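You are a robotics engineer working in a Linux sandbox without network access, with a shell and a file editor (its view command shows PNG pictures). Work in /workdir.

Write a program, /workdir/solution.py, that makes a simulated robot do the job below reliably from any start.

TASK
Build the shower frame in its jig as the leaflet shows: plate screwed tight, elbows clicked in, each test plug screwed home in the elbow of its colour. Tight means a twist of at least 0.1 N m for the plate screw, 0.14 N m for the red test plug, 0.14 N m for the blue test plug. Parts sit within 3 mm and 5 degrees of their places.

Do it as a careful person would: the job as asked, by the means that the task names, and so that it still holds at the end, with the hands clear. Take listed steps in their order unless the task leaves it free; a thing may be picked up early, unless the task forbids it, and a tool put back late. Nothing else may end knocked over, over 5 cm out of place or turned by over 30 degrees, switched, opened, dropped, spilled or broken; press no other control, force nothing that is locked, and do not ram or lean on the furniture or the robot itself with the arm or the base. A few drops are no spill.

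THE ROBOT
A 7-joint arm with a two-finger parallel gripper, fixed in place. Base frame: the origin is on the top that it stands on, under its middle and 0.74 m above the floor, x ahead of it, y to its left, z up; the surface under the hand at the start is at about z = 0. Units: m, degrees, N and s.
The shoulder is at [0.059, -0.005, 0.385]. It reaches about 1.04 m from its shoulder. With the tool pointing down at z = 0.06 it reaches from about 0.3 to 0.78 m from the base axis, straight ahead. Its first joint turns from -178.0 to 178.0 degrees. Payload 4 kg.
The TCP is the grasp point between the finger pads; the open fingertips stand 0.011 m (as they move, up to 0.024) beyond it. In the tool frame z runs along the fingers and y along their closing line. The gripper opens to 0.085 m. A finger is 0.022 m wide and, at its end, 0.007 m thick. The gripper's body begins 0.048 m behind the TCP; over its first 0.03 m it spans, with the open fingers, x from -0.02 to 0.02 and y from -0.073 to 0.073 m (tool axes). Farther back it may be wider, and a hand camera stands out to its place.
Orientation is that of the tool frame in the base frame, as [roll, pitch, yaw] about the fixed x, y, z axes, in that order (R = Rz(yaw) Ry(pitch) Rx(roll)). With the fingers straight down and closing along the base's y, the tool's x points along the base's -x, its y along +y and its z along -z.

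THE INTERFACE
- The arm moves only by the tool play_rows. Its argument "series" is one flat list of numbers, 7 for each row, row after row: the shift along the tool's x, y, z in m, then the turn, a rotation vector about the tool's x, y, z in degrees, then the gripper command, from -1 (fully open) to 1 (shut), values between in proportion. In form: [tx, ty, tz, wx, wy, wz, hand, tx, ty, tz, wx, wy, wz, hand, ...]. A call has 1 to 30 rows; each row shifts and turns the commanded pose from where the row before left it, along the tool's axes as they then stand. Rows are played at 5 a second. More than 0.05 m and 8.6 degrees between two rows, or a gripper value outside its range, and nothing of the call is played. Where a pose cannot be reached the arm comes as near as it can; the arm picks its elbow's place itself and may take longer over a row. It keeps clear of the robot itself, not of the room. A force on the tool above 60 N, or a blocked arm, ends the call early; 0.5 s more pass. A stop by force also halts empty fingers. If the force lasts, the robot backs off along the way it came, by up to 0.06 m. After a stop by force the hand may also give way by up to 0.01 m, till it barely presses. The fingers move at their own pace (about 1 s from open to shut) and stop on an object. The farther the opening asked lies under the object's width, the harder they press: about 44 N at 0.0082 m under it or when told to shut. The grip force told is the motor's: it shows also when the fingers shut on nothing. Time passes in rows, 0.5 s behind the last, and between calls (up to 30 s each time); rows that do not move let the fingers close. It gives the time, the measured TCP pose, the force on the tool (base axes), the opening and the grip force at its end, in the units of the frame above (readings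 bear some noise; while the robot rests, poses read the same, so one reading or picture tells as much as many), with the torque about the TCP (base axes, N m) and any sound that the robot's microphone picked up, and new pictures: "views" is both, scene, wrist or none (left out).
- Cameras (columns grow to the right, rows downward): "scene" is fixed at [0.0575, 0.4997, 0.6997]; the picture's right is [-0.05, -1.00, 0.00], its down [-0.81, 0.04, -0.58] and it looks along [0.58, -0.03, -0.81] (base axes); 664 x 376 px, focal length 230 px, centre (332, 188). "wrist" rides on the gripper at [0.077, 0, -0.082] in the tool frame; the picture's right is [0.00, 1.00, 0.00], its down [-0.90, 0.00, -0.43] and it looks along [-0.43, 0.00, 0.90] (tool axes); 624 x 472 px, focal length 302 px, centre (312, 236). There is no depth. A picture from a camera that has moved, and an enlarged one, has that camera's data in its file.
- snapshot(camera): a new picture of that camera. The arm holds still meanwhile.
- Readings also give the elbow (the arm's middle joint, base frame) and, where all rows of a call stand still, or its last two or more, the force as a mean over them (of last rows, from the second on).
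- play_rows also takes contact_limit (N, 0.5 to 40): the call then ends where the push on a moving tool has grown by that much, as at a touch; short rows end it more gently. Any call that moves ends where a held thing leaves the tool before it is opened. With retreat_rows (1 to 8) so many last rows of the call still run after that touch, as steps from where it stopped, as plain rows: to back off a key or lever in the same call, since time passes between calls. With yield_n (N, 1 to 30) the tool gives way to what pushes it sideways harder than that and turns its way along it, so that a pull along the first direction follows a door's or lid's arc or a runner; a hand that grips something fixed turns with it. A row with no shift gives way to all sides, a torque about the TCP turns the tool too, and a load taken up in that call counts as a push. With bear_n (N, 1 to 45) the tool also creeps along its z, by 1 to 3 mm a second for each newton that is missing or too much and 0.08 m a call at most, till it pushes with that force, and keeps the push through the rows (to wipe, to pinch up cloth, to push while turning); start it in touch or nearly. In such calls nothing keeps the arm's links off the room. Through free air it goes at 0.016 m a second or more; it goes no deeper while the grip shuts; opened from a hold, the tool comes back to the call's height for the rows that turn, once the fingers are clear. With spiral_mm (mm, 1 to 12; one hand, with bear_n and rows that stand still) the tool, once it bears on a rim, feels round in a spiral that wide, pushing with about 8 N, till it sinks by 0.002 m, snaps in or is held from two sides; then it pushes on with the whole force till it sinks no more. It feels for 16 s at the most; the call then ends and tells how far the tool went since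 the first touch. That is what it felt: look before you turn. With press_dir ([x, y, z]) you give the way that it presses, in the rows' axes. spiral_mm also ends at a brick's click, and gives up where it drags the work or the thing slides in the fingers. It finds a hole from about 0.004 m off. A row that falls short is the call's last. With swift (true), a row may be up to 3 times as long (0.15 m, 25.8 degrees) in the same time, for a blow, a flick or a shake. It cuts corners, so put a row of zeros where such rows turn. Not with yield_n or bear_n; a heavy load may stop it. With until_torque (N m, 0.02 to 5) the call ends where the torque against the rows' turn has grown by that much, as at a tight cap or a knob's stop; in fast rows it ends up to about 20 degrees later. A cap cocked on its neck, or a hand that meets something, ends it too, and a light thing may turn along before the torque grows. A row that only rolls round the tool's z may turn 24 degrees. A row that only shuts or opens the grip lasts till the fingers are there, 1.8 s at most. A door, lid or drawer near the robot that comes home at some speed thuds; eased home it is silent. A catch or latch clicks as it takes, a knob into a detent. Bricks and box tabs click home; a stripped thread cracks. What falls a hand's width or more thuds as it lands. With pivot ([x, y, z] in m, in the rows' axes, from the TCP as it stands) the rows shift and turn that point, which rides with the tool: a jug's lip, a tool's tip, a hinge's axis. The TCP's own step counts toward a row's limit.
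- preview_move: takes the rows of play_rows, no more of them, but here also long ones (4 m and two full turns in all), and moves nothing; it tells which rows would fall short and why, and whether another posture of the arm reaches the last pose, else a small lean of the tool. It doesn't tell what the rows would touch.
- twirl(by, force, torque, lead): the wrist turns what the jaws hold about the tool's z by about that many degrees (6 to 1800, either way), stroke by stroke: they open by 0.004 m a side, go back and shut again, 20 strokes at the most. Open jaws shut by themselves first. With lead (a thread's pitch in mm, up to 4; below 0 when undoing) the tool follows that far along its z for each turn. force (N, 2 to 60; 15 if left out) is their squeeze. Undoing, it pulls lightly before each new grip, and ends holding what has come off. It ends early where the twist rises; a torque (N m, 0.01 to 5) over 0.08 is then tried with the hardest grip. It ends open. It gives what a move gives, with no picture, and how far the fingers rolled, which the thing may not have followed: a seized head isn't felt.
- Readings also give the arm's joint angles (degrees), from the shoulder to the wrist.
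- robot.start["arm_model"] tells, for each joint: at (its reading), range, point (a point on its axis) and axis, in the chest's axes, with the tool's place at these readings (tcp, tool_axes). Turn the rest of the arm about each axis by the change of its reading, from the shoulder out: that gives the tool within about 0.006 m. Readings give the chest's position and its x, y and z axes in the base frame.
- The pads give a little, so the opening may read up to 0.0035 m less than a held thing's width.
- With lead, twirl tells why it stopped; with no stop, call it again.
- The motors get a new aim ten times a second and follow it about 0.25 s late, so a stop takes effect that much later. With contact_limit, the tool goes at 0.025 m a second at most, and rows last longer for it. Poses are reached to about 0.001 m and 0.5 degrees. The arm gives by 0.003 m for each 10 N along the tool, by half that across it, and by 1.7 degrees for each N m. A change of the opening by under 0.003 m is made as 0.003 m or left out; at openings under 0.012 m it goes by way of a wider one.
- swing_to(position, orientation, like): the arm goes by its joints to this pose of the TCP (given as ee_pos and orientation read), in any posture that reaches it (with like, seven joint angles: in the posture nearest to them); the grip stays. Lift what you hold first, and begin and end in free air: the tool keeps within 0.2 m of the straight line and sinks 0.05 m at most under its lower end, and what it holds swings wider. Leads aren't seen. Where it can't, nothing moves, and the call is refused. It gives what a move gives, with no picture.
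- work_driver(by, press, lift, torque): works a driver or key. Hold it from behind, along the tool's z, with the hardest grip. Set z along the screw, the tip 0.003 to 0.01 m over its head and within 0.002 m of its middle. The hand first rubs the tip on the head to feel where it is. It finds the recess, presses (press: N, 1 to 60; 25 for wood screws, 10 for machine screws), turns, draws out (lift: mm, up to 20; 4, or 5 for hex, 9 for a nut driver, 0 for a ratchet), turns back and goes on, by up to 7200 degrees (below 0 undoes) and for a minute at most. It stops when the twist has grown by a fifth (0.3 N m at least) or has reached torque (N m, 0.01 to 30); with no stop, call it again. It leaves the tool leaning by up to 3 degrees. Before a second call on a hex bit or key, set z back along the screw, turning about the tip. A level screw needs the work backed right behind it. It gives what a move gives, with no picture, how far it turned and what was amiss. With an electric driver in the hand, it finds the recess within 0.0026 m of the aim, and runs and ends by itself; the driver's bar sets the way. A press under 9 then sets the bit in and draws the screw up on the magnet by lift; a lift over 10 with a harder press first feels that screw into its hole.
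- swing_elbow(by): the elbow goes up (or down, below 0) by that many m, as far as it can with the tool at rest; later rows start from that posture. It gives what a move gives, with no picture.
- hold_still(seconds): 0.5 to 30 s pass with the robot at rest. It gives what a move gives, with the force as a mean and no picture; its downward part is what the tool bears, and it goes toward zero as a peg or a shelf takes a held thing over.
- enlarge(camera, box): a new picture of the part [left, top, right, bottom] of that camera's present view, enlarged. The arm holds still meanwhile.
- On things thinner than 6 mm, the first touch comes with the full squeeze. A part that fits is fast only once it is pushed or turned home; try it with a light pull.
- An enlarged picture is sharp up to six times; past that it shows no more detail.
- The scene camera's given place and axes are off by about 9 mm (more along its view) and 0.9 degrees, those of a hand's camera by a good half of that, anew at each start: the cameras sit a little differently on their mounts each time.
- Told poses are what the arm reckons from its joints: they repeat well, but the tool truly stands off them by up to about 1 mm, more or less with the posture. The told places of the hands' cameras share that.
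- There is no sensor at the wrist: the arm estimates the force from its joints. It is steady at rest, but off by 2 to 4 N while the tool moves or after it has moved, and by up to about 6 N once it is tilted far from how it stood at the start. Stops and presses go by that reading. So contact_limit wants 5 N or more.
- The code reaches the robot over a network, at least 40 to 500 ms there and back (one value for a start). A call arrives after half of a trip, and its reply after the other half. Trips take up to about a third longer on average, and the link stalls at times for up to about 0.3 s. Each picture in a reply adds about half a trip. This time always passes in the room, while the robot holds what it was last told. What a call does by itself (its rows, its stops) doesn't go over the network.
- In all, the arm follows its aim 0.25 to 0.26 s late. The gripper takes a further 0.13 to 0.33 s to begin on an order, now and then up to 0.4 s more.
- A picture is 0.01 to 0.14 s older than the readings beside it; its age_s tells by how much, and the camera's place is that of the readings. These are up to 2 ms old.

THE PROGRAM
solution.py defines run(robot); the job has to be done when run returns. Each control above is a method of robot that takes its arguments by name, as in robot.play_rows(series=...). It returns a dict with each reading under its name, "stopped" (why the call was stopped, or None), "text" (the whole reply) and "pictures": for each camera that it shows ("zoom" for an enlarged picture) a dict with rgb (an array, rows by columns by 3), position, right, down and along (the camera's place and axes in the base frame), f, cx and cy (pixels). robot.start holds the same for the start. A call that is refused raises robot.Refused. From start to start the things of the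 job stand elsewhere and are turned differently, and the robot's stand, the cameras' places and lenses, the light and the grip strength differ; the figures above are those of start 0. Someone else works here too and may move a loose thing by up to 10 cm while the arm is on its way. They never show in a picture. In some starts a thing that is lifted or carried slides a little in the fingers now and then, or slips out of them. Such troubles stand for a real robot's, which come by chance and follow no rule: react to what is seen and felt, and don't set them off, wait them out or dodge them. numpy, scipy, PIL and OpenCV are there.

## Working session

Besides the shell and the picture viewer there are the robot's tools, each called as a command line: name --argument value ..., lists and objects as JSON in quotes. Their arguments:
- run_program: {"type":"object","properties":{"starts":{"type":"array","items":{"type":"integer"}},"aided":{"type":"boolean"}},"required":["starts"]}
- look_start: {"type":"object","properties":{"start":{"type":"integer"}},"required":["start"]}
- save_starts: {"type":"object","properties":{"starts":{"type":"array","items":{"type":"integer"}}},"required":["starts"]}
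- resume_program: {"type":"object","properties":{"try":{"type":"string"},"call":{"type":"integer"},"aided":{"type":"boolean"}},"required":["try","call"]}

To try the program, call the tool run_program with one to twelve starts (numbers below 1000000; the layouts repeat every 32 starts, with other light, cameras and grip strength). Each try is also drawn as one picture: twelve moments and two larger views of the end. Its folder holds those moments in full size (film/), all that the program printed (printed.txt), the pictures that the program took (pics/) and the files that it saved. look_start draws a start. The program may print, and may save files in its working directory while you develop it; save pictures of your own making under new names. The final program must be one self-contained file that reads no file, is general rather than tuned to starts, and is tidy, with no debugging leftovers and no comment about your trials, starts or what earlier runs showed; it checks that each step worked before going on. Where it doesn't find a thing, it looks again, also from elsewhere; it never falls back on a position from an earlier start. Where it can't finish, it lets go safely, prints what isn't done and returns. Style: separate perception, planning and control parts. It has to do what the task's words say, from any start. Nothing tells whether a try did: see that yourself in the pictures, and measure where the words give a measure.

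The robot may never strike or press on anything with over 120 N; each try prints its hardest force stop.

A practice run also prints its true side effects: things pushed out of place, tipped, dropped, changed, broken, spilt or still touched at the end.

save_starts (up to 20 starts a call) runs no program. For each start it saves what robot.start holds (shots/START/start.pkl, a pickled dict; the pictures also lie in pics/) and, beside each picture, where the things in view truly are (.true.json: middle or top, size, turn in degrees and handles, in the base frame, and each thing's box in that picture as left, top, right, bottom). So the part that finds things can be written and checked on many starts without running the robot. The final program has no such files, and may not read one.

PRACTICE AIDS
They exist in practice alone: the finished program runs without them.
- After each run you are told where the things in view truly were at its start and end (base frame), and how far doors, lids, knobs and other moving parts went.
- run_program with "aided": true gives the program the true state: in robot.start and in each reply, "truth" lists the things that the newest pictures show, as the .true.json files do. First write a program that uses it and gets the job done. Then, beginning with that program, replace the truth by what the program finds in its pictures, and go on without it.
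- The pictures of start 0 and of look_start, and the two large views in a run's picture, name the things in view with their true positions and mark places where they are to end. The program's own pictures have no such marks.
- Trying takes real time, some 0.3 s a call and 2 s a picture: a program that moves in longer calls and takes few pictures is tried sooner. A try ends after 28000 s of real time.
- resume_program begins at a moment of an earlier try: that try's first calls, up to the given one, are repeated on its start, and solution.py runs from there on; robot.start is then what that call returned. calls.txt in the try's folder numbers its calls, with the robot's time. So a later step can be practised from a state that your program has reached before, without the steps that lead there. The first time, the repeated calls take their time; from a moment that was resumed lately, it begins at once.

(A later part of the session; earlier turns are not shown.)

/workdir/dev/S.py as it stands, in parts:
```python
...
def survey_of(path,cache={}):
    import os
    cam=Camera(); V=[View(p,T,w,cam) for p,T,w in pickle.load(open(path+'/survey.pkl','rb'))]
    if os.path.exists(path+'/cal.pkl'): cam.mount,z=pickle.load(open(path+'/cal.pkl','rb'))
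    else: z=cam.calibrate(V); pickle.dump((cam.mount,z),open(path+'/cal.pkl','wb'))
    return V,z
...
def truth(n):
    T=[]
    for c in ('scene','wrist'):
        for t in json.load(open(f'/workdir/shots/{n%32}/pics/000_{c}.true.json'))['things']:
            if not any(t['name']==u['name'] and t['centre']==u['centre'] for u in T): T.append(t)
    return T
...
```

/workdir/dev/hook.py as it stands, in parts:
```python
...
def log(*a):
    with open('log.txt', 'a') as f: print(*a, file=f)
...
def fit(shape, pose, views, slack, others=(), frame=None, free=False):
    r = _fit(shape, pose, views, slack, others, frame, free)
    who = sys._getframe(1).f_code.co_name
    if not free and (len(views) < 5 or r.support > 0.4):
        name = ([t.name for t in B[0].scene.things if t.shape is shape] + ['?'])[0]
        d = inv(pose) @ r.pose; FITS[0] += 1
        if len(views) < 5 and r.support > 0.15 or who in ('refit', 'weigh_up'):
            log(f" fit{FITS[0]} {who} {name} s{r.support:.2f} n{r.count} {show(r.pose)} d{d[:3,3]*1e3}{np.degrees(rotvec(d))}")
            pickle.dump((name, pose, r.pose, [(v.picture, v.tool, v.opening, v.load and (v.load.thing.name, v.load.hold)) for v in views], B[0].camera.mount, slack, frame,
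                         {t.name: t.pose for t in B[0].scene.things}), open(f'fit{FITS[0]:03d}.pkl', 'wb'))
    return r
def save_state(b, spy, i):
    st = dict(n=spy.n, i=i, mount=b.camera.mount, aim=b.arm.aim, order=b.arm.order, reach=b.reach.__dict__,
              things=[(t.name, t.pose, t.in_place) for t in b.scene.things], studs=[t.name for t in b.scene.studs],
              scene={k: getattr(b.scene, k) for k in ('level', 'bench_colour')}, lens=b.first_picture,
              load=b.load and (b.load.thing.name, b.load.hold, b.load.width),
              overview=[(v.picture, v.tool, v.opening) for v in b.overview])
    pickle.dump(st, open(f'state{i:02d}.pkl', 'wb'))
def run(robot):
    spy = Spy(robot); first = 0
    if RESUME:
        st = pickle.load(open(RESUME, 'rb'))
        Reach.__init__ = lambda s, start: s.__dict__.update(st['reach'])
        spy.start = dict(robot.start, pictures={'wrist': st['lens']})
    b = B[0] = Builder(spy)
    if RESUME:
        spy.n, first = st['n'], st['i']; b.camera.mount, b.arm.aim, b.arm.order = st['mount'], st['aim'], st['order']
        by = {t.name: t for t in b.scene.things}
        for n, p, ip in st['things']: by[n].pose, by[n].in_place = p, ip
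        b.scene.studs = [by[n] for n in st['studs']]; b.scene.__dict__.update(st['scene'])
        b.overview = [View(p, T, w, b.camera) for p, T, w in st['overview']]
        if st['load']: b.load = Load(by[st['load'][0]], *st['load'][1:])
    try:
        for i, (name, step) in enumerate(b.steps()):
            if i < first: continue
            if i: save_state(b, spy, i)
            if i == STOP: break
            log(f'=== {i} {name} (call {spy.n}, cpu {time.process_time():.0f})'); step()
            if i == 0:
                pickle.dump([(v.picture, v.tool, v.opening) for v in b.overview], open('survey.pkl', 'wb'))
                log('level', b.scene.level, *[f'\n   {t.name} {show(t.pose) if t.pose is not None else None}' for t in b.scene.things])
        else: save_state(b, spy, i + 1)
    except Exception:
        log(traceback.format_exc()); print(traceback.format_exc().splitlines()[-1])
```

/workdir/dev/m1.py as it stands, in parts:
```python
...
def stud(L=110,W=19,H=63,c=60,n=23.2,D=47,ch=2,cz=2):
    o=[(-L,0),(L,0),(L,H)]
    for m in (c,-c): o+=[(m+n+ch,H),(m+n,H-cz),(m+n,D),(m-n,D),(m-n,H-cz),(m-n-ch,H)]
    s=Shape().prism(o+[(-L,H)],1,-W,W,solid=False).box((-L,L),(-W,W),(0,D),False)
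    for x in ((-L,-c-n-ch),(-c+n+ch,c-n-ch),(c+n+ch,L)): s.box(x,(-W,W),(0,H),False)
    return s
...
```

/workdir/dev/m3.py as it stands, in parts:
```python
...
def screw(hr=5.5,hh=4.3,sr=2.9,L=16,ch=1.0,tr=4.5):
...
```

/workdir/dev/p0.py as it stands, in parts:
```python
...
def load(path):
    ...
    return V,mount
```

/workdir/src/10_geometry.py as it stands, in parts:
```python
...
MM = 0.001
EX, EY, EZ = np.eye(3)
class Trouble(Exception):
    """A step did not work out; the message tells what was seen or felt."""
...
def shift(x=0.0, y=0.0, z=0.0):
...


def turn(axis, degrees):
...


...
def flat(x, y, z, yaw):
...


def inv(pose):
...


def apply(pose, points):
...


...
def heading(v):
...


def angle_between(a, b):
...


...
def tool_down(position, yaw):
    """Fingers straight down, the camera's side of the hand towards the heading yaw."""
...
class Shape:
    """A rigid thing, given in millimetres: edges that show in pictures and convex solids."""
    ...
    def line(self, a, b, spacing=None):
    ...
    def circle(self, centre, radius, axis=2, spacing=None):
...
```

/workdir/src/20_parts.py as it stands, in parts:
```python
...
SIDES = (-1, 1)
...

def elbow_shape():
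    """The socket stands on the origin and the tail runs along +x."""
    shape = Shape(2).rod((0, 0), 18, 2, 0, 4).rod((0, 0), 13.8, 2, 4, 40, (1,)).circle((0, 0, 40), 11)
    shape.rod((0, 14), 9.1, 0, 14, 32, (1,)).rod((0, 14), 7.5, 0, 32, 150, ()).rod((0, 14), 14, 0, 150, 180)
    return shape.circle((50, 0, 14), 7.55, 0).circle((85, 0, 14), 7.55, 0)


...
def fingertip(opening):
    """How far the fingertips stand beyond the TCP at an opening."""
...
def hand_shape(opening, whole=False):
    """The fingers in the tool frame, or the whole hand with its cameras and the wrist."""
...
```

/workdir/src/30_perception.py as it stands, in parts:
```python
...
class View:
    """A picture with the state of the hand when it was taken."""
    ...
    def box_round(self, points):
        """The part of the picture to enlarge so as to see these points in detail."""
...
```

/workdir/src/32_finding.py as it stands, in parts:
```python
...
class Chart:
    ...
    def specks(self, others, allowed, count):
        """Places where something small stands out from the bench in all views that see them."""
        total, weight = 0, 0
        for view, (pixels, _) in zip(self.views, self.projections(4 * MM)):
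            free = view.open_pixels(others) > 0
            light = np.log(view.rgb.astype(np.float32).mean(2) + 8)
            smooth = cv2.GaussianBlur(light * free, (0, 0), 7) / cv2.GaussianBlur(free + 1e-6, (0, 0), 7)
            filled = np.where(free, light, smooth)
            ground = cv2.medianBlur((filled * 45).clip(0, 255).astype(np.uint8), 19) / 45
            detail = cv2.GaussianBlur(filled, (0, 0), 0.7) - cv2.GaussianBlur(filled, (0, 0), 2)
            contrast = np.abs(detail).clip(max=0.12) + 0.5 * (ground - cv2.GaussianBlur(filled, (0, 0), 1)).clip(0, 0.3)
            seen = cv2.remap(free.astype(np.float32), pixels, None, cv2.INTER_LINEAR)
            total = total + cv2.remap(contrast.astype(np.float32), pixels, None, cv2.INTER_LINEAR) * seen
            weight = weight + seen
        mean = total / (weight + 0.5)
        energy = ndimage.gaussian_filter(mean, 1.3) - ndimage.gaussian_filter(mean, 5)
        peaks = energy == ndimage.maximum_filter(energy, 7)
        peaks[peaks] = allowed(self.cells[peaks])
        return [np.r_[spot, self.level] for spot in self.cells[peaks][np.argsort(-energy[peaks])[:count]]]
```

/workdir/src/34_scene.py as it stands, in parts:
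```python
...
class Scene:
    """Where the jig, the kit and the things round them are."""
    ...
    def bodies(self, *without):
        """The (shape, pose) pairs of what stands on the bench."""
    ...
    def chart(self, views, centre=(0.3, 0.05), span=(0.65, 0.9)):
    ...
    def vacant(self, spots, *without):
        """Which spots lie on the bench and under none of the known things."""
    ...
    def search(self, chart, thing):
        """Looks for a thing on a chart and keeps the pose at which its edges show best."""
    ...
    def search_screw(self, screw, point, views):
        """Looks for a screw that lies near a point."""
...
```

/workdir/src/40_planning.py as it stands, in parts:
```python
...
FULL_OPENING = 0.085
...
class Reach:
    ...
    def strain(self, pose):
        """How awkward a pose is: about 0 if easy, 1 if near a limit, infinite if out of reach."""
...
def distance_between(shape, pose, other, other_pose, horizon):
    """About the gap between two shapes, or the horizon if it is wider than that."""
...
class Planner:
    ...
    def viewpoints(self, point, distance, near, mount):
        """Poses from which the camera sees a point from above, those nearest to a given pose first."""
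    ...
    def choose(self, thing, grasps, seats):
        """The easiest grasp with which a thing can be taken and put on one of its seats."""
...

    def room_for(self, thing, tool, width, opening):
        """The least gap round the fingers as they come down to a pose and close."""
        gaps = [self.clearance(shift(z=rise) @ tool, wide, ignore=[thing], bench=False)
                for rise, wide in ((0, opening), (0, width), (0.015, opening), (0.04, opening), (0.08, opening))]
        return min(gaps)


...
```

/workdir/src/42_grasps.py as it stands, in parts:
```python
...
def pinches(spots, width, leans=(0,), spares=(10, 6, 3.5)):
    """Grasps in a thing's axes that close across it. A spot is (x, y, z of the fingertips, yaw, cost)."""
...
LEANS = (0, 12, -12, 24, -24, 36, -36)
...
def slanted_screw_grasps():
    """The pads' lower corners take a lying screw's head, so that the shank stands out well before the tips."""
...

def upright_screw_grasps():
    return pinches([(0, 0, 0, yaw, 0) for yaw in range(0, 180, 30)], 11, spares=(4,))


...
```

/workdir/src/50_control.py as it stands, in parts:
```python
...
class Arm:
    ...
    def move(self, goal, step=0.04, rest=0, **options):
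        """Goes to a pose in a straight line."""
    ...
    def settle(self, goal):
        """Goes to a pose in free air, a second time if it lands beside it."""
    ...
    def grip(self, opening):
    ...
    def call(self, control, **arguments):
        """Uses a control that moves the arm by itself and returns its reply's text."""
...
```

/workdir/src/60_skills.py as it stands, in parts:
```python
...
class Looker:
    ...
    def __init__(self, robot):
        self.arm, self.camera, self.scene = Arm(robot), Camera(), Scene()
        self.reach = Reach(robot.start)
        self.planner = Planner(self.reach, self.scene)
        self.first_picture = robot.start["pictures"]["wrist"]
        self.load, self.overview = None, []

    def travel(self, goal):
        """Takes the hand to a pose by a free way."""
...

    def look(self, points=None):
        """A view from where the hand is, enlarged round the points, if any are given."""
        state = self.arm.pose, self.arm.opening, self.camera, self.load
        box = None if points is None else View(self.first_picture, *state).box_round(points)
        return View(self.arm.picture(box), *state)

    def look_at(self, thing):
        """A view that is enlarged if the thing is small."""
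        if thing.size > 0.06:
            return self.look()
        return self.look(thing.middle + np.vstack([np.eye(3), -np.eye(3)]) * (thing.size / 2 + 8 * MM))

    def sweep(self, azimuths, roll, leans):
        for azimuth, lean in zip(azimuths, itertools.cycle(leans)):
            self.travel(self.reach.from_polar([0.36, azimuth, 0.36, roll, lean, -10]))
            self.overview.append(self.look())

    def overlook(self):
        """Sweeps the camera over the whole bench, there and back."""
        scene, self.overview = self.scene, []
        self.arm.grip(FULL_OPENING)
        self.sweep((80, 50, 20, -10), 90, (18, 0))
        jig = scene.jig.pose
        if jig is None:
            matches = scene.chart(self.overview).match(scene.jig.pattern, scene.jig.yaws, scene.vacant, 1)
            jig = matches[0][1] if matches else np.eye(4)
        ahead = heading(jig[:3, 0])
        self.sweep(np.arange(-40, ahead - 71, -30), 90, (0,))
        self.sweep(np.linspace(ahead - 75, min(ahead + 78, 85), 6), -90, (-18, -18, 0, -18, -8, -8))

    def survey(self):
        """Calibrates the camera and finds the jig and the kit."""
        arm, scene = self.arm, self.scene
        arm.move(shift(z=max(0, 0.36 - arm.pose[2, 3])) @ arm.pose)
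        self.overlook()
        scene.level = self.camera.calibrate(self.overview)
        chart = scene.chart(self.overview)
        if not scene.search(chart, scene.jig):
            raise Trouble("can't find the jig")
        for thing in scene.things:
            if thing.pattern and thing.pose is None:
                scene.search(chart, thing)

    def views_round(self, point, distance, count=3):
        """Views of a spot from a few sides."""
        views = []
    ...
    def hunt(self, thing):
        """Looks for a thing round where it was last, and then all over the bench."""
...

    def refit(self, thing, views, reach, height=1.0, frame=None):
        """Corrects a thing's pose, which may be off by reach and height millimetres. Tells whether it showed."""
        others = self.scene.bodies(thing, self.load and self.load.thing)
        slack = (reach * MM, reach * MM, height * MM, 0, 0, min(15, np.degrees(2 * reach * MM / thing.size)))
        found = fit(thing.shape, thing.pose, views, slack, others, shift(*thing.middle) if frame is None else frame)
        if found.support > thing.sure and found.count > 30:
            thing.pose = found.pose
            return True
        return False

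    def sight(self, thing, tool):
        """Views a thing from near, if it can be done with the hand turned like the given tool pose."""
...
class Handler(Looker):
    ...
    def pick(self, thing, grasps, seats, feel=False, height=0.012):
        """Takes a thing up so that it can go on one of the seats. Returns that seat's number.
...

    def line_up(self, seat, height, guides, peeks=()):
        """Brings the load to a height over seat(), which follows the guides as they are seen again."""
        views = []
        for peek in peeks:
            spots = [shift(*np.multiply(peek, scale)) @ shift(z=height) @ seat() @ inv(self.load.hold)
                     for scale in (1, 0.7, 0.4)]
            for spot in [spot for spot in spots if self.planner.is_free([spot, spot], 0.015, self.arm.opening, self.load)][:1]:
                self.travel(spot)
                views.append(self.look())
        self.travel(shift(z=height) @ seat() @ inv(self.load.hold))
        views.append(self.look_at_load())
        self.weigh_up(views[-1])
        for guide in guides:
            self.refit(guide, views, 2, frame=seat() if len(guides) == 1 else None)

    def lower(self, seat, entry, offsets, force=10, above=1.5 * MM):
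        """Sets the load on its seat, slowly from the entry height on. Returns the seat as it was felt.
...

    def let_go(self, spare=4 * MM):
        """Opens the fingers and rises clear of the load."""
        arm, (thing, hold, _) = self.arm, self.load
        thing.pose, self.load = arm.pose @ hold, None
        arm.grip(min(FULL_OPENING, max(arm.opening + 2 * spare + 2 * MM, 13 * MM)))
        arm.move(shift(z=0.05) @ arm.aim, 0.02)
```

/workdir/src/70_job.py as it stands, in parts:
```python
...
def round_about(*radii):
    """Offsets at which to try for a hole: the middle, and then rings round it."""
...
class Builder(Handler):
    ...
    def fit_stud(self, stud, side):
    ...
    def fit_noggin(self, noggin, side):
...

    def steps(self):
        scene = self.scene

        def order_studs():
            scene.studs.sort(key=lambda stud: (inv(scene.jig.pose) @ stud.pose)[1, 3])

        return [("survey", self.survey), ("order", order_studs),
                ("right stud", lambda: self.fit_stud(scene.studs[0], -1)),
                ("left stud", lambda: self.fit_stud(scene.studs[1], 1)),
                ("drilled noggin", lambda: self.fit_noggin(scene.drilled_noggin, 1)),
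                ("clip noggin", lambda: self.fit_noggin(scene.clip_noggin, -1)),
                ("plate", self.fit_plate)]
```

resume_program --try "019_start0" --call 191

```text
start 0: the program ran to its end; ended at 358 s after 15 calls; force stops 0; side effects: sf plate is still touched; picture: runs/020_start0/film.png
truly, at the start (base frame, m): housed stud middle [0.274, 0.603, 0.032], turned -19.0 degrees; housed stud middle [0.362, -0.053, 0.032], turned -180.0 degrees; drilled noggin middle [0.423, 0.498, 0.016], turned 1.0 degrees; clip noggin middle [0.234, 0.396, 0.029], turned 174.0 degrees; mixer plate middle [0.467, 0.235, 0.01], turned -97.0 degrees; plate screw middle [0.569, -0.085, 0.004], turned -20.0 degrees; red elbow tail middle [0.206, -0.218, 0.02], turned -88.0 degrees; red test plug middle [0.39, -0.211, 0.019], turned -92.0 degrees; plate screw middle [0.429, -0.133, 0.004], turned -22.0 degrees; blue elbow tail middle [0.214, -0.143, 0.02], turned -99.0 degrees; blue test plug middle [0.475, -0.167, 0.019], turned -16.0 degrees; leaflet middle [0.623, 0.16, 0.133], turned -90.0 degrees
truly, at the end (base frame, m): housed stud middle [0.296, 0.301, 0.047], turned 0.0 degrees; housed stud middle [0.296, 0.031, 0.047], turned 180.0 degrees; drilled noggin middle [0.356, 0.166, 0.062], turned 90.0 degrees; clip noggin middle [0.236, 0.166, 0.075], turned -90.0 degrees; mixer plate middle [0.364, 0.169, 0.088], turned -72.0 degrees; red elbow tail middle [0.206, -0.218, 0.02], turned -88.0 degrees; red test plug middle [0.39, -0.211, 0.019], turned -92.0 degrees; plate screw middle [0.356, 0.191, 0.08], turned -153.0 degrees; blue elbow tail middle [0.214, -0.143, 0.02], turned -99.0 degrees; blue test plug middle [0.475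, -0.167, 0.019], turned -16.0 degrees; leaflet middle [0.623, 0.16, 0.133], turned -90.0 degrees
```

```bash
cd /workdir && dev/L 020 10 99 x | cut -c1-300 | sed 's/ ez0.[0-9]*//; s/height first plate screw//' | grep -v '^ *File\|^    \|^elbow\|^chest\|^joint an\|^time_s\|^ee_pos\|^orient\|^gripper'| head -70
```

```text
=== 10 twirl (call 191,cpu 0)
5.89 times; it has an f,cx and cy of its own
  #192 p 9 {'until_torque': 0.1} t340.4 [356.1,190.7,107.9] [180.0,0.0,-150.0] F[-0.9,-2.9,-0.3] T[0.19,0.08,0.19] w10.8 q[44,38,16,125,-30,20,-153]
  #193 p 1  t341.6 [356.5,191.1,107.6] [180.0,0.0,-150.0] F[0.5,-1.6,-0.9] T[0.23,0.05,0.12] w19.2 q[44,38,16,125,-30,20,-153]
 fit1  s0.68 n274 (356.4 190.8 87.0 y0.00 t0.0) d[-0.18  0.33 -0.03][0. 0. 0.]
  #195 p 7 {cl6} t343.5 [356.8,191.1,105.2] [180.0,0.0,-150.0] F[1.0,-1.6,0.1] T[0.18,0.07,0.13] w19.2 q[44,39,16,125,-30,20,-153] stopped in row 6: contact
  #196 p 4  t344.8 [356.6,190.9,106.6] [180.0,0.0,-150.0] F[1.4,-0.9,-0.6] T[0.07,0.14,0.05] w19.2 q[44,39,16,125,-30,20,-153]
  #197 p 16  t349.3 [356.8,191.0,106.8] [179.9,-0.2,150.0] F[0.9,-1.0,-1.2] T[0.1,0.17,0.13] w19.2 q[-6,56,-58,123,72,48,49]
  #198 p 1  t350.7 [356.8,191.1,106.7] [179.9,-0.2,150.0] F[1.4,-0.7,-1.3] T[0.09,0.19,0.13] w10.8 q[-6,56,-58,123,72,48,49]
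  #199 p 16 {'until_torque': 0.06} t352.0 [356.4,191.1,106.6] [-179.9,-0.4,113.8] F[0.4,-0.9,-0.8] T[0.14,0.22,0.16] w10.8 q[6,45,-37,124,56,30,27] stopped in row 3: the torque grew by the amount asked; the commanded pose is now the measured one
  #200 p 2  t352.9 [356.3,191.1,106.5] [-179.9,-0.4,108.9] F[0.9,-2.0,-0.6] T[0.27,0.12,0.12] w10.8 q[7,44,-35,124,56,29,23]
  #201 p 2  t353.9 [356.3,191.0,106.5] [180.0,-0.4,104.1] F[1.7,-1.5,0.2] T[0.28,0.28,0.19] w10.8 q[8,44,-34,124,54,28,19]
  #202 p 2  t354.9 [356.3,191.0,106.5] [-180.0,-0.4,99.1] F[1.3,-1.3,-1.4] T[0.42,0.27,0.26] w10.8 q[9,44,-33,124,53,27,15]
  #203 p 2  t356.0 [356.3,191.0,106.5] [-179.9,-0.4,94.2] F[2.2,-0.8,-0.6] T[0.3,0.29,0.22] w10.8 q[10,43,-32,124,52,27,12]
  #204 p 2  t356.9 [356.5,191.0,106.6] [-179.6,-0.4,88.9] F[0.4,-0.4,-1.4] T[0.31,0.14,0.21] w10.8 q[10,43,-31,124,50,26,8]
  #205 p 1  t357.9 [356.6,190.9,106.7] [-179.7,-0.4,89.0] F[1.0,-1.1,-1.1] T[0.32,0.17,0.21] w18.8 q[10,43,-30,124,50,26,8]
 fit2  s0.66 n273 (356.4 190.8 86.2 y0.00 t0.0) d[-0.06  0.02 -0.79][0. 0. 0.]
```

```bash
cd /workdir
python - <<'E'
p='/workdir/src/20_parts.py'; s=open(p).read()
s=s.replace('''def elbow_shape():''','''def bore_shape():
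    """The mouth of a threaded insert."""
    return Shape(0.4).circle((0, 0, 0), 3.3)


def elbow_shape():''')
open(p,'w').write(s)

p='/workdir/src/32_finding.py'; s=open(p).read()
s=s.replace('''        energy = ndimage.gaussian_filter(mean, 1.3) - ndimage.gaussian_filter(mean, 5)
''','''        energy = ndimage.gaussian_filter(mean, 1.3)
        strokes = [cv2.line(np.zeros((15, 15), np.uint8), (7 - x, 7 - y), (7 + x, 7 + y), 1)
                   for x, y in [(7, k) for k in range(-7, 7, 2)] + [(k, 7) for k in range(-5, 9, 2)]]
        energy -= np.max([cv2.morphologyEx(energy, cv2.MORPH_OPEN, stroke) for stroke in strokes], axis=0)
''')
open(p,'w').write(s)

p='/workdir/src/42_grasps.py'; s=open(p).read()
a=s.index('def upright_screw_grasps')
s=s[:a]+'''def upright_screw_grasps(yaws):
    return pinches([(0, 0, -2.7, yaw, 0) for yaw in yaws], 11, spares=(4, 3))


def lying_screw_grasps():
    """From straight above, across the head or else from the head to the tip."""
    across = pinches([(x, 0, -5.4, 0, abs(x - 1.5) / 10) for x in (1.5, -5, 8)], 11, spares=(5, 3, 2))
    along = pinches([(-5.5, y, -5.4, 90, 1.5) for y in (0, -7.5, 7.5)], 20.5, spares=(5, 3))
    return [grasp._replace(tool=turn(EY, -79) @ grasp.tool) for grasp in across + along]


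def elbow_grasps():
    return pinches([(90, 0, 4, 0, 0), (72, 0, 4, 0, 0.5), (50, 0, 4, 0, 1)], 15, LEANS)


def plug_grasps():
    return pinches([(0, 0, 18, 0, 0)], 9.6, LEANS) + pinches([(0, 0, 13, 90, 0.3)], 33.4, LEANS, (7, 4))
'''
open(p,'w').write(s)

p='/workdir/src/60_skills.py'; s=open(p).read()
s=s.replace('''    def look_at(self, thing):
        """A view that is enlarged if the thing is small."""
        if thing.size > 0.06:
            return self.look()
        return self.look(thing.middle + np.vstack([np.eye(3), -np.eye(3)]) * (thing.size / 2 + 8 * MM))
''','''    def look_at(self, thing):
        """A view that is enlarged if the thing is small."""
        return self.look() if thing.size > 0.06 else self.look(thing.middle, thing.size / 2 + 8 * MM)

    def look_down_at(self, point, distance, radius=None):
        """A view from about straight over a point."""
        for spot in self.planner.viewpoints(point, distance, self.arm.aim, self.camera.mount):
            self.arm.grip(FULL_OPENING)
            self.travel(spot)
            return self.look(point, radius)
        raise Trouble("found no place to look from")
''')
s=s.replace('''    def look(self, points=None):
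        """A view from where the hand is, enlarged round the points, if any are given."""
        state = self.arm.pose, self.arm.opening, self.camera, self.load
        box = None if points is None else View(self.first_picture, *state).box_round(points)
''','''    def look(self, point=None, radius=None):
        """A view from where the hand is, enlarged round a point if a radius is given."""
        state = self.arm.pose, self.arm.opening, self.camera, self.load
        box = radius and View(self.first_picture, *state).box_round(point + np.vstack([np.eye(3), -np.eye(3)]) * radius)
''')
s=s.replace('''                scene.search(chart, thing)

    def views_round''','''                scene.search(chart, thing)
        self.specks = scene.specks(chart)

    def views_round''')
s=s.replace('''        self.load, self.overview = None, []
''','''        self.load, self.overview, self.specks = None, [], []
''')
s=s.replace('''        self.arm.grip(FULL_OPENING)
        if last is not None:
''','''        self.arm.grip(FULL_OPENING)
        if thing in scene.screws:
            return self.hunt_screw(thing, last)
        if last is not None:
''')
s=s.replace('''    def refit(self, thing''','''    def hunt_screw(self, screw, last):
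        """Takes a close look at one speck on the bench after another."""
        scene = self.scene

        def specks():
            if last is not None:
                yield from scene.specks(scene.chart(self.views_round(last[:3, 3], 0.27), last[:2, 3], (0.2, 0.2)))[:4]
            while self.specks:
                yield self.specks.pop(0)
            self.overlook()
            yield from scene.specks(scene.chart(self.overview))

        for point in specks():
            if scene.vacant(point[None, :2])[0] and scene.search_screw(screw, point, [self.look_down_at(point, 0.17, 0.025)]):
                return
        raise Trouble(f"can't find the {screw.name}")

    def refit(self, thing''')
s=s.replace('''    def let_go(self, spare=4 * MM):''','''    def drive_home(self, thing, axis, home, tips, opening, pitch, torque):
        """Turns a screw or plug that stands in its thread till it is tight.

        home is its height when it is in, and tips the height of the fingertips over its origin. They stay
        a little higher than that at the end, so as not to rub on what lies below.
        """
        arm, start = self.arm, thing.pose[2, 3]
        for _ in range(6):
            lowest = home + tips + 1.2 * MM + fingertip(opening - 8 * MM)
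            height = max(thing.pose[2, 3] + tips + fingertip(opening - 8 * MM), lowest)
            tool = tool_down((*axis[:2], height), heading(arm.aim[:3, 0]))
            arm.settle(tool)
            turns = np.clip((height - lowest) / pitch, 1.5, 3)
            lead = np.clip((arm.pose[2, 3] - lowest) / turns, 0.02 * MM, pitch)
            tight = "rose to the torque" in arm.call("twirl", by=360 * turns, lead=lead / MM, torque=torque)
            self.refit(thing, [self.look_at(thing)], 0.3, 4)
            if tight:
                return

    def let_go(self, spare=4 * MM):''')
open(p,'w').write(s)

p='/workdir/src/70_job.py'; s=open(p).read()
a=s.index('    def steps(self')
s=s[:a]+'''    def move_screw_clear(self, screw):
        """Lays a screw where the hand can come at it slantwise."""
        seats = self.planner.clear_spots(screw, lying_screw, slanted_screw_grasps()[:1], self.scene.stand.middle)
        seat = seats[self.pick(screw, lying_screw_grasps(), seats, feel=True)]
        self.travel(shift(z=0.02) @ seat @ inv(self.load.hold))
        self.lower(seat, 5 * MM, [(0, 0)], 6, 3 * MM)
        self.let_go()

    def stand_screw(self, screw):
        """Takes a lying screw slantwise and lets it down into a hole of the stand."""
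        stand = self.scene.stand

        def seats():
            return [stand.pose @ flat(x * MM, 0, 28 * MM, yaw) for x in (-22, 22) for yaw in range(0, 360, 15)]

        if not self.refit(stand, [self.look_down_at(stand.middle, 0.18)], 4):
            self.hunt(stand)
        if screw.pose is None or screw.lost:
            self.hunt(screw)
        if not self.planner.can_take(screw, slanted_screw_grasps(), seats()):
            self.move_screw_clear(screw)
        number = self.pick(screw, slanted_screw_grasps(), seats(), feel=True)
        self.line_up(lambda: seats()[number], 8 * MM, [stand])
        seat = seats()[number]
        tips = apply(seat @ inv(self.load.hold), hand_shape(0.011).probes)[:, 2].min() - stand.pose[2, 3] - 15 * MM
        self.lower(shift(z=-tips) @ seat, 6 * MM + tips, round_about(1.6, 3), 6, 2.5 * MM)
        self.let_go(3 * MM)
        screw.pose = flat(*seat[:2, 3], stand.pose[2, 3] + 23 * MM, 0)

    def insert_screw(self, screw, side):
        """Takes a screw from the stand and lets it down through the plate into its insert."""
        plate = self.scene.plate
        mouth = plate.pose @ shift(side * 25 * MM)
        mouth[2, 3] = self.scene.drilled_noggin.pose[2, 3] + 32 * MM
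        found = fit(bore_shape(), mouth, [self.look_down_at(mouth[:3, 3], 0.15, 0.01)], (2 * MM, 2 * MM, 0, 0, 0, 0))
        if found.support < 0.4:
            raise Trouble("the insert doesn't show through the plate's hole")
        seat = flat(*found.pose[:3, 3], heading(mouth[:3, 0])) @ shift(z=9 * MM)
        screw.pose = flat(*screw.pose[:3, 3], heading(mouth[:3, 0]))
        self.pick(screw, upright_screw_grasps([90]), [seat], height=0.014)
        self.line_up(lambda: seat, 0.016, [])
        self.straighten((0, 0, -0.016))
        self.lower(seat, 0.014, round_about(1.4, 2.6), 6, 2.5 * MM)
        self.let_go(2 * MM)
        screw.pose = seat

    def tighten_screw(self, screw):
        plate, arm = self.scene.plate, self.arm
        arm.grip(17 * MM)
        self.travel(tool_down(screw.pose[:3, 3] + (0, 0, 0.04), heading(screw.pose[:3, 0]) + 90))
        self.refit(screw, [self.look_at(screw)], 0.5, 3)
        self.drive_home(screw, screw.pose[:3, 3], self.scene.drilled_noggin.pose[2, 3] + 35 * MM, 0, 19 * MM, 1.25 * MM, 0.18)
        arm.move(shift(z=0.04) @ arm.aim, 0.01)

    def fit_elbow(self, colour):
        scene, arm, elbow = self.scene, self.arm, self.scene.elbows[colour]

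        def seats():
            ring = apply(scene.plate.pose, ((75 if colour == "blue" else -75) * MM, 0, 0))
            clip = min(apply(scene.clip_noggin.pose, [(s * 75 * MM, 0, 0) for s in SIDES]),
                       key=lambda point: np.linalg.norm(point - ring))
            return [flat(*ring[:2], scene.drilled_noggin.pose[2, 3] + 35 * MM, heading(clip - ring))]

        self.refit(scene.plate, [self.look_down_at(scene.plate.middle, 0.2)], 3, 0.3)
        self.pick(elbow, elbow_grasps(), seats())
        self.line_up(lambda: seats()[0], 0.03, [])
        arm.settle(shift(z=0.012) @ seats()[0] @ inv(self.load.hold))
        arm.move(shift(z=-2 * MM) @ seats()[0] @ inv(self.load.hold), 0.0015, contact_limit=8)
        log("left", (arm.pose @ self.load.hold - seats()[0])[:3, 3] * 1e3)
        self.look()
        for _ in range(5):
            arm.move(shift(z=-3 * MM) @ arm.aim, 0.0015, rest=2)
            log("left", (arm.pose @ self.load.hold - seats()[0])[:3, 3] * 1e3)
        self.look()
        arm.move(seats()[0] @ inv(self.load.hold), 0.003)
        self.let_go()
        self.refit(elbow, [self.sight(elbow, arm.aim)], 3, 3)

    def fit_plug(self, colour):
        scene, arm, plug, elbow = self.scene, self.arm, self.scene.plugs[colour], self.scene.elbows[colour]
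        seats = [flat(*elbow.pose[:2, 3], elbow.pose[2, 3] + 40 * MM, yaw) for yaw in range(0, 360, 30)]
        seat = seats[self.pick(plug, plug_grasps(), seats)]
        self.line_up(lambda: seat, 0.015, [])
        arm.settle(shift(z=0.004) @ seat @ inv(self.load.hold))
        arm.move(shift(z=-12 * MM) @ seat @ inv(self.load.hold), 0.0015, contact_limit=7)
        log("left", (arm.pose @ self.load.hold - seat)[:3, 3] * 1e3)
        self.let_go()
        self.refit(plug, [self.look_at(plug)], 1, 2)

    def steps(self):
        scene = self.scene

        def order_studs():
            scene.studs.sort(key=lambda stud: (inv(scene.jig.pose) @ stud.pose)[1, 3])

        return [("survey", self.survey), ("order", order_studs),
                ("right stud", lambda: self.fit_stud(scene.studs[0], -1)),
                ("left stud", lambda: self.fit_stud(scene.studs[1], 1)),
                ("drilled noggin", lambda: self.fit_noggin(scene.drilled_noggin, 1)),
                ("clip noggin", lambda: self.fit_noggin(scene.clip_noggin, -1)),
                ("plate", self.fit_plate),
                ("stand 1", lambda: self.stand_screw(scene.screws[0])),
                ("insert 1", lambda: self.insert_screw(scene.screws[0], -1)),
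                ("stand 2", lambda: self.stand_screw(scene.screws[1])),
                ("insert 2", lambda: self.insert_screw(scene.screws[1], 1)),
                ("tighten 1", lambda: self.tighten_screw(scene.screws[0])),
                ("tighten 2", lambda: self.tighten_screw(scene.screws[1])),
                ("red elbow", lambda: self.fit_elbow("red")),
                ("blue elbow", lambda: self.fit_elbow("blue")),
                ("red plug", lambda: self.fit_plug("red"))]
'''
open(p,'w').write(s)

p='/workdir/src/60_skills.py'; s=open(p).read()
s=s.replace('''    def line_up(self''','''    def straighten(self, tip):
        """Takes a round load to hang along the fingers, its tip where it was seen, if it nearly does."""
        hold = self.load.hold
        if angle_between(hold[:3, 2], -EZ) < 4:
            straight = tool_down((0, 0, 0), heading(hold[:3, 0]))
            self.load = self.load._replace(hold=shift(*(apply(hold, tip) - apply(straight, tip))) @ straight)

    def line_up(self''')
open(p,'w').write(s)

p='/workdir/src/40_planning.py'; s=open(p).read()
s=s.replace('''    def room_for(self''','''    def can_take(self, thing, grasps, seats):
        try:
            return bool(self.choose(thing, grasps, seats))
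        except Trouble:
            return False

    def clear_spots(self, thing, resting, grasps, near):
        """Poses resting(x, y, z, yaw) on free bench, with room for the grasps, close to the thing and a point."""
        options = []
        for radius, azimuth, yaw in itertools.product((0.33, 0.4, 0.47, 0.54), range(-100, 91, 8), range(0, 360, 30)):
            x, y, _ = apply(turn(EZ, azimuth), (radius, 0, 0)) + self.reach.shoulder
            pose = resting(x, y, self.scene.level, azimuth + yaw)
            way = np.linalg.norm(pose[:3, 3] - thing.middle) + np.linalg.norm(pose[:3, 3] - near)
            options.append((3 * way + min(self.reach.strain(pose @ grasp.tool) for grasp in grasps), len(options), pose))
        free = (pose for cost, _, pose in sorted(options) if np.isfinite(cost)
                and self.scene.vacant(apply(pose, thing.shape.probes)[:, :2], thing).all()
                and all(distance_between(thing.shape, pose, *body, 0.03) >= 0.03 for body in self.scene.bodies(thing))
                and any(self.room_for(thing, pose @ grasp.tool, grasp.width, grasp.width + 0.02) > 0.012 for grasp in grasps))
        return list(itertools.islice(free, 12))

    def room_for(self''')
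open(p,'w').write(s)

p='/workdir/dev/hook.py'; s=open(p).read()
s=s.replace("    if not free and (len(views) < 5 or r.support > 0.4):","    if not free and (len(views) < 5 and who != '<genexpr>' or r.support > 0.5):")
s=s.replace("lens=b.first_picture,","lens=b.first_picture, specks=b.specks,")
s=s.replace("        if st['load']:","        b.specks = st.get('specks', [])\n        if st['load']:")
open(p,'w').write(s)
E
python dev/build.py dev/hook.py @016_start0:7; cd dev; cat > t15.py <<'E'
from S import *
for path in sys.argv[1:]:
    V,z0=survey_of(path); sc=Scene(); sc.level=z0; ch=sc.chart(V); n=int(path.split('start')[1]); T=[t['centre'] for t in truth(n) if t['name']=='plate screw']
    for th in sc.things[:-2]: sc.search(ch,th)
    sp=sc.specks(ch); print(n,len(T),[(k,round(d*1e3)) for k,p in enumerate(sp) for t in T if (d:=np.linalg.norm(p[:2]-t[:2]))<0.015],end=' | ')
E
python t15.py ../runs/01[056]_start* ../runs/009_start*
```

```text
try 016_start0 call 142
38 2 [(0, 2), (1, 2)] | 42 0 [] | 56 2 [(0, 4), (1, 2)] | 62 0 [] | 64 2 [(0, 2), (1, 1)] | 66 2 [(0, 2), (2, 4)] | 0 2 [(0, 4), (1, 5)] | 2 2 [(0, 5), (1, 4)] | 5 1 [(0, 2)] | 0 2 [(0, 4), (1, 5)] | 2 2 [(0, 1), (1, 5)] | 32 2 [(0, 1), (2, 4)] | 34 2 [(0, 4), (1, 1)] | 36 1 [(1, 4)] | 53 0 [] | 
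```

resume_program --try "016_start0" --call 142

```text
start 0: the program ran to its end; ended at 417 s after 95 calls; force stops 0; side effects: none; picture: runs/021_start0/film.png
truly, at the start (base frame, m): housed stud middle [0.274, 0.603, 0.032], turned -19.0 degrees; housed stud middle [0.362, -0.053, 0.032], turned -180.0 degrees; drilled noggin middle [0.423, 0.498, 0.016], turned 1.0 degrees; clip noggin middle [0.234, 0.396, 0.029], turned 174.0 degrees; mixer plate middle [0.467, 0.235, 0.01], turned -97.0 degrees; plate screw middle [0.569, -0.085, 0.004], turned -20.0 degrees; red elbow tail middle [0.206, -0.218, 0.02], turned -88.0 degrees; red test plug middle [0.39, -0.211, 0.019], turned -92.0 degrees; plate screw middle [0.429, -0.133, 0.004], turned -22.0 degrees; blue elbow tail middle [0.214, -0.143, 0.02], turned -99.0 degrees; blue test plug middle [0.475, -0.167, 0.019], turned -16.0 degrees; leaflet middle [0.623, 0.16, 0.133], turned -90.0 degrees
truly, at the end (base frame, m): housed stud middle [0.296, 0.301, 0.047], turned 0.0 degrees; housed stud middle [0.296, 0.031, 0.047], turned 180.0 degrees; drilled noggin middle [0.357, 0.166, 0.062], turned 90.0 degrees; clip noggin middle [0.236, 0.166, 0.075], turned -90.0 degrees; mixer plate middle [0.357, 0.167, 0.088], turned -90.0 degrees; plate screw middle [0.569, -0.085, 0.004], turned -20.0 degrees; red elbow tail middle [0.206, -0.218, 0.02], turned -88.0 degrees; red test plug middle [0.39, -0.211, 0.019], turned -92.0 degrees; blue elbow tail middle [0.214, -0.143, 0.02], turned -99.0 degrees; blue test plug middle [0.475, -0.167, 0.019], turned -16.0 degrees; leaflet middle [0.623, 0.16, 0.133], turned -90.0 degrees; orange screwdriver middle [0.403, -0.315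, 0.015], turned 5.0 degrees
<run_path>.Trouble: found no way to take the second plate screw
```

```bash
cd /workdir && ls && ls dev src && wc -l src/*.py && cat dev/L && dev/L 021 7 10 | tail -60
```

```text
dev
pics
runs
shots
solution.py
src
start0
dev:
D.py
F.py
L
S.py
ba0.py
build.py
e1.py
e2.py
e3.py
e4.py
e5.py
e6.py
e7.py
e8.py
e9.py
hook.py
kin0.py
lib0.py
m1.py
m2.py
m3.py
m4.py
mont.py
mount0.pkl
p0.py
st.py
t1.py
t10.py
t11.py
t12.py
t13.py
t14.py
t15.py
t2.py
t3.py
t3b.py
t4.py
t5.py
t6.py
t7.py
t7b.py
t8.py
t9.py

src:
10_geometry.py
20_parts.py
22_patterns.py
30_perception.py
32_finding.py
34_scene.py
40_planning.py
42_grasps.py
50_control.py
60_skills.py
70_job.py
  204 src/10_geometry.py
  159 src/20_parts.py
   50 src/22_patterns.py
  216 src/30_perception.py
  114 src/32_finding.py
   94 src/34_scene.py
  246 src/40_planning.py
   62 src/42_grasps.py
   84 src/50_control.py
  285 src/60_skills.py
  164 src/70_job.py
 1678 total
#!/bin/bash
# L run from to : compact log
python3 - "$@" <<'P'
import sys,re,glob
t=open(glob.glob(f'/workdir/runs/{sys.argv[1]}*/log.txt')[0]).read().split('\n'); a,b=sys.argv[2],sys.argv[3] if len(sys.argv)>3 else 'zzz'
on=False
for l in t:
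    if l.startswith('=== '+a+' ') or l.startswith('  #'+a[1:]+' ') and a[0]=='c': on=True
    elif l.startswith('=== '+b+' ') or l.startswith('  #'+b[1:]+' ') and b[0]=='c': break
    if on:
        l=re.sub('the force on the tool changed.*got','contact',l); l=l.replace('play_rows','p').replace("'contact_limit': ",'cl').replace(', ',',')
        if len(sys.argv)<=4: l=re.sub(r' q\[.*?\] ez\S+','',l); l=re.sub(r' T\[.*?\]','',l)
        print(l[:420])
P
 fit10 refit first plate screw s0.80 n219 (480.5 62.0 22.4 y-90.14 t0.0) d[-0.86  0.29  0.03][0. 0. 0.]
  #193 p 1  t341.2 [463.1,59.2,78.9] [-180.0,0.1,0.0] F[1.2,-1.5,0.1] w18.8
  #194 p 5  t342.7 [480.5,62.2,61.1] [-180.0,0.1,0.0] F[1.3,-0.6,-0.7] w18.8
 fit11 refit first plate screw s0.85 n223 (480.7 62.0 22.5 y-90.14 t0.0) d[0.02 0.23 0.08][ 0.  0. -0.]
  #196 p 4  t344.2 [480.5,62.1,61.3] [-180.0,0.1,0.0] F[1.6,-0.6,-0.6] w18.8
  #197 p 6 {cl9} t346.0 [480.2,62.2,43.7] [-180.0,0.1,0.0] F[0.9,-1.3,-0.6] w18.8
  #198 p 1  t347.4 [480.2,62.2,43.6] [-180.0,0.1,0.0] F[0.7,-1.2,-0.6] w10.8
  #199 p 5  t348.9 [480.7,62.5,58.2] [-180.0,0.1,0.0] F[1.5,-0.8,-0.2] w10.8
 fit12 weigh_up first plate screw s0.84 n201 (480.9 62.5 37.1 y-90.14 t0.9) d[-0.24 -0.34  0.02][-0.26 -0.85 -0.  ]
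 fit13 weigh_up first plate screw s0.90 n201 (480.7 62.5 37.0 y-90.14 t0.9) d[-0.01 -0.13 -0.17][ 0.18 -0.02 -0.  ]
  #201 p 20  t353.8 [356.6,191.8,124.0] [-179.1,-0.2,-0.1] F[1.0,-0.8,0.4] w10.8
 fit14 weigh_up first plate screw s0.85 n201 (356.9 192.1 103.0 y-90.24 t0.2) d[ 0.   -0.    0.04][-0.17 -0.13 -0.  ]
 fit15 weigh_up first plate screw s0.89 n200 (357.1 192.2 103.3 y-90.24 t0.3) d[-0.04  0.26  0.36][-0.03  0.36  0.  ]
  #203 p 4  t355.4 [356.3,191.9,121.8] [-179.9,-0.1,-0.1] F[0.5,-0.7,0.4] w10.8
  #204 p 11 {cl6} t358.1 [356.6,190.9,108.5] [-179.9,-0.1,-0.1] F[-0.3,-1.5,4.9] w10.8
  #205 p 1  t360.0 [356.6,190.9,108.6] [-179.9,-0.1,-0.1] F[0.6,-0.9,-0.9] w16.3
  #206 p 5  t361.6 [357.4,191.1,155.7] [-179.8,-0.1,-0.1] F[1.4,-1.3,-0.7] w16.3
=== 9 stand 2 (call 206,cpu 13)
  #207 p 1  t363.3 [357.3,191.1,155.4] [-179.9,-0.1,-0.1] F[1.3,-1.3,-0.8] w84.7
  #208 p 12  t366.3 [456.7,35.0,95.0] [-179.8,0.0,5.1] F[0.8,-0.7,-1.0] w84.7
 fit16 refit screw stand s0.85 n225 (480.4 40.2 -1.0 y90.00 t0.0) d[ 1.09 -0.26 -0.42][0.   0.   0.11]
  #210 p 28  t372.7 [122.2,354.5,359.1] [169.7,-17.9,171.3] F[0.8,-1.4,-0.8] w84.7
  #212 p 9  t375.2 [291.8,276.4,360.1] [169.9,0.2,140.2] F[1.4,-0.6,-0.9] w84.7
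  #214 p 9  t377.7 [398.4,123.7,360.5] [169.7,-17.7,111.5] F[0.8,-1.0,-1.0] w84.7
  #216 p 9  t380.2 [414.8,-62.5,360.2] [169.9,0.1,80.2] F[1.5,-1.1,-0.4] w84.7
  #218 p 9  t382.7 [336.0,-231.3,360.2] [170.0,-0.3,50.0] F[1.6,-0.7,0.6] w84.7
  #220 p 9  t385.2 [183.3,-338.3,360.2] [169.8,0.1,20.1] F[1.9,-0.6,-0.7] w84.7
  #222 p 28  t391.5 [153.5,-347.5,361.0] [-169.7,-18.1,-166.6] F[1.7,-1.1,-1.0] w84.7
  #224 p 9  t394.2 [317.4,-252.0,359.3] [-169.7,-18.0,-136.1] F[1.9,-0.6,0.5] w84.7
  #226 p 9  t396.7 [409.5,-86.2,360.0] [-170.1,0.0,-103.8] F[0.0,-1.8,0.0] w84.7
  #228 p 9  t399.2 [404.6,103.9,359.7] [-169.7,-18.0,-75.1] F[1.1,-1.0,0.0] w84.7
  #230 p 9  t401.7 [303.1,264.7,360.2] [-170.0,-7.9,-43.1] F[1.3,-0.8,0.3] w84.7
  #232 p 9  t404.2 [134.7,352.2,360.2] [-169.8,-8.0,-12.7] F[0.5,-0.9,-0.9] w84.7
  #234 p 26  t410.6 [367.4,-231.2,76.2] [179.9,0.0,-4.7] F[1.6,-0.6,0.8] w84.7
  #236 p 21  t416.5 [562.5,-108.8,77.0] [179.9,-0.2,80.8] F[0.0,-1.2,-0.6] w84.7
 fit17 <genexpr> second plate screw s0.56 n281 (563.6 -83.2 5.4 y160.46 t79.0) d[-0.77  1.56 -3.96][-0.45 -0.    0.09]
Traceback (most recent call last):
  File "solution.py",line 1742,in run
    log(f'=== {i} {name} (call {spy.n},cpu {time.process_time():.0f})'); step()
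                                                                          ~~~~^^
  File "solution.py",line 1672,in <lambda>
    ("stand 2",lambda: self.stand_screw(scene.screws[1])),
                        ~~~~~~~~~~~~~~~~^^^^^^^^^^^^^^^^^
  File "solution.py",line 1589,in stand_screw
    self.move_screw_clear(screw)
    ~~~~~~~~~~~~~~~~~~~~~^^^^^^^
  File "solution.py",line 1572,in move_screw_clear
    seat = seats[self.pick(screw,lying_screw_grasps(),seats,feel=True)]
                 ~~~~~~~~~^^^^^^^^^^^^^^^^^^^^^^^^^^^^^^^^^^^^^^^^^^^^^^^
  File "solution.py",line 1408,in pick
    grasp,seat,rise = self.approach(thing,grasps,seats)
                        ~~~~~~~~~~~~~^^^^^^^^^^^^^^^^^^^^^^
  File "solution.py",line 1388,in approach
    views = [self.sight(thing,thing.pose @ self.planner.choose(thing,grasps,seats)[0].tool)]
                                            ~~~~~~~~~~~~~~~~~~~^^^^^^^^^^^^^^^^^^^^^^
  File "solution.py",line 1047,in choose
    raise Trouble(f"found no way to take the {thing.name}")
<run_path>.Trouble: found no way to take the second plate screw
```

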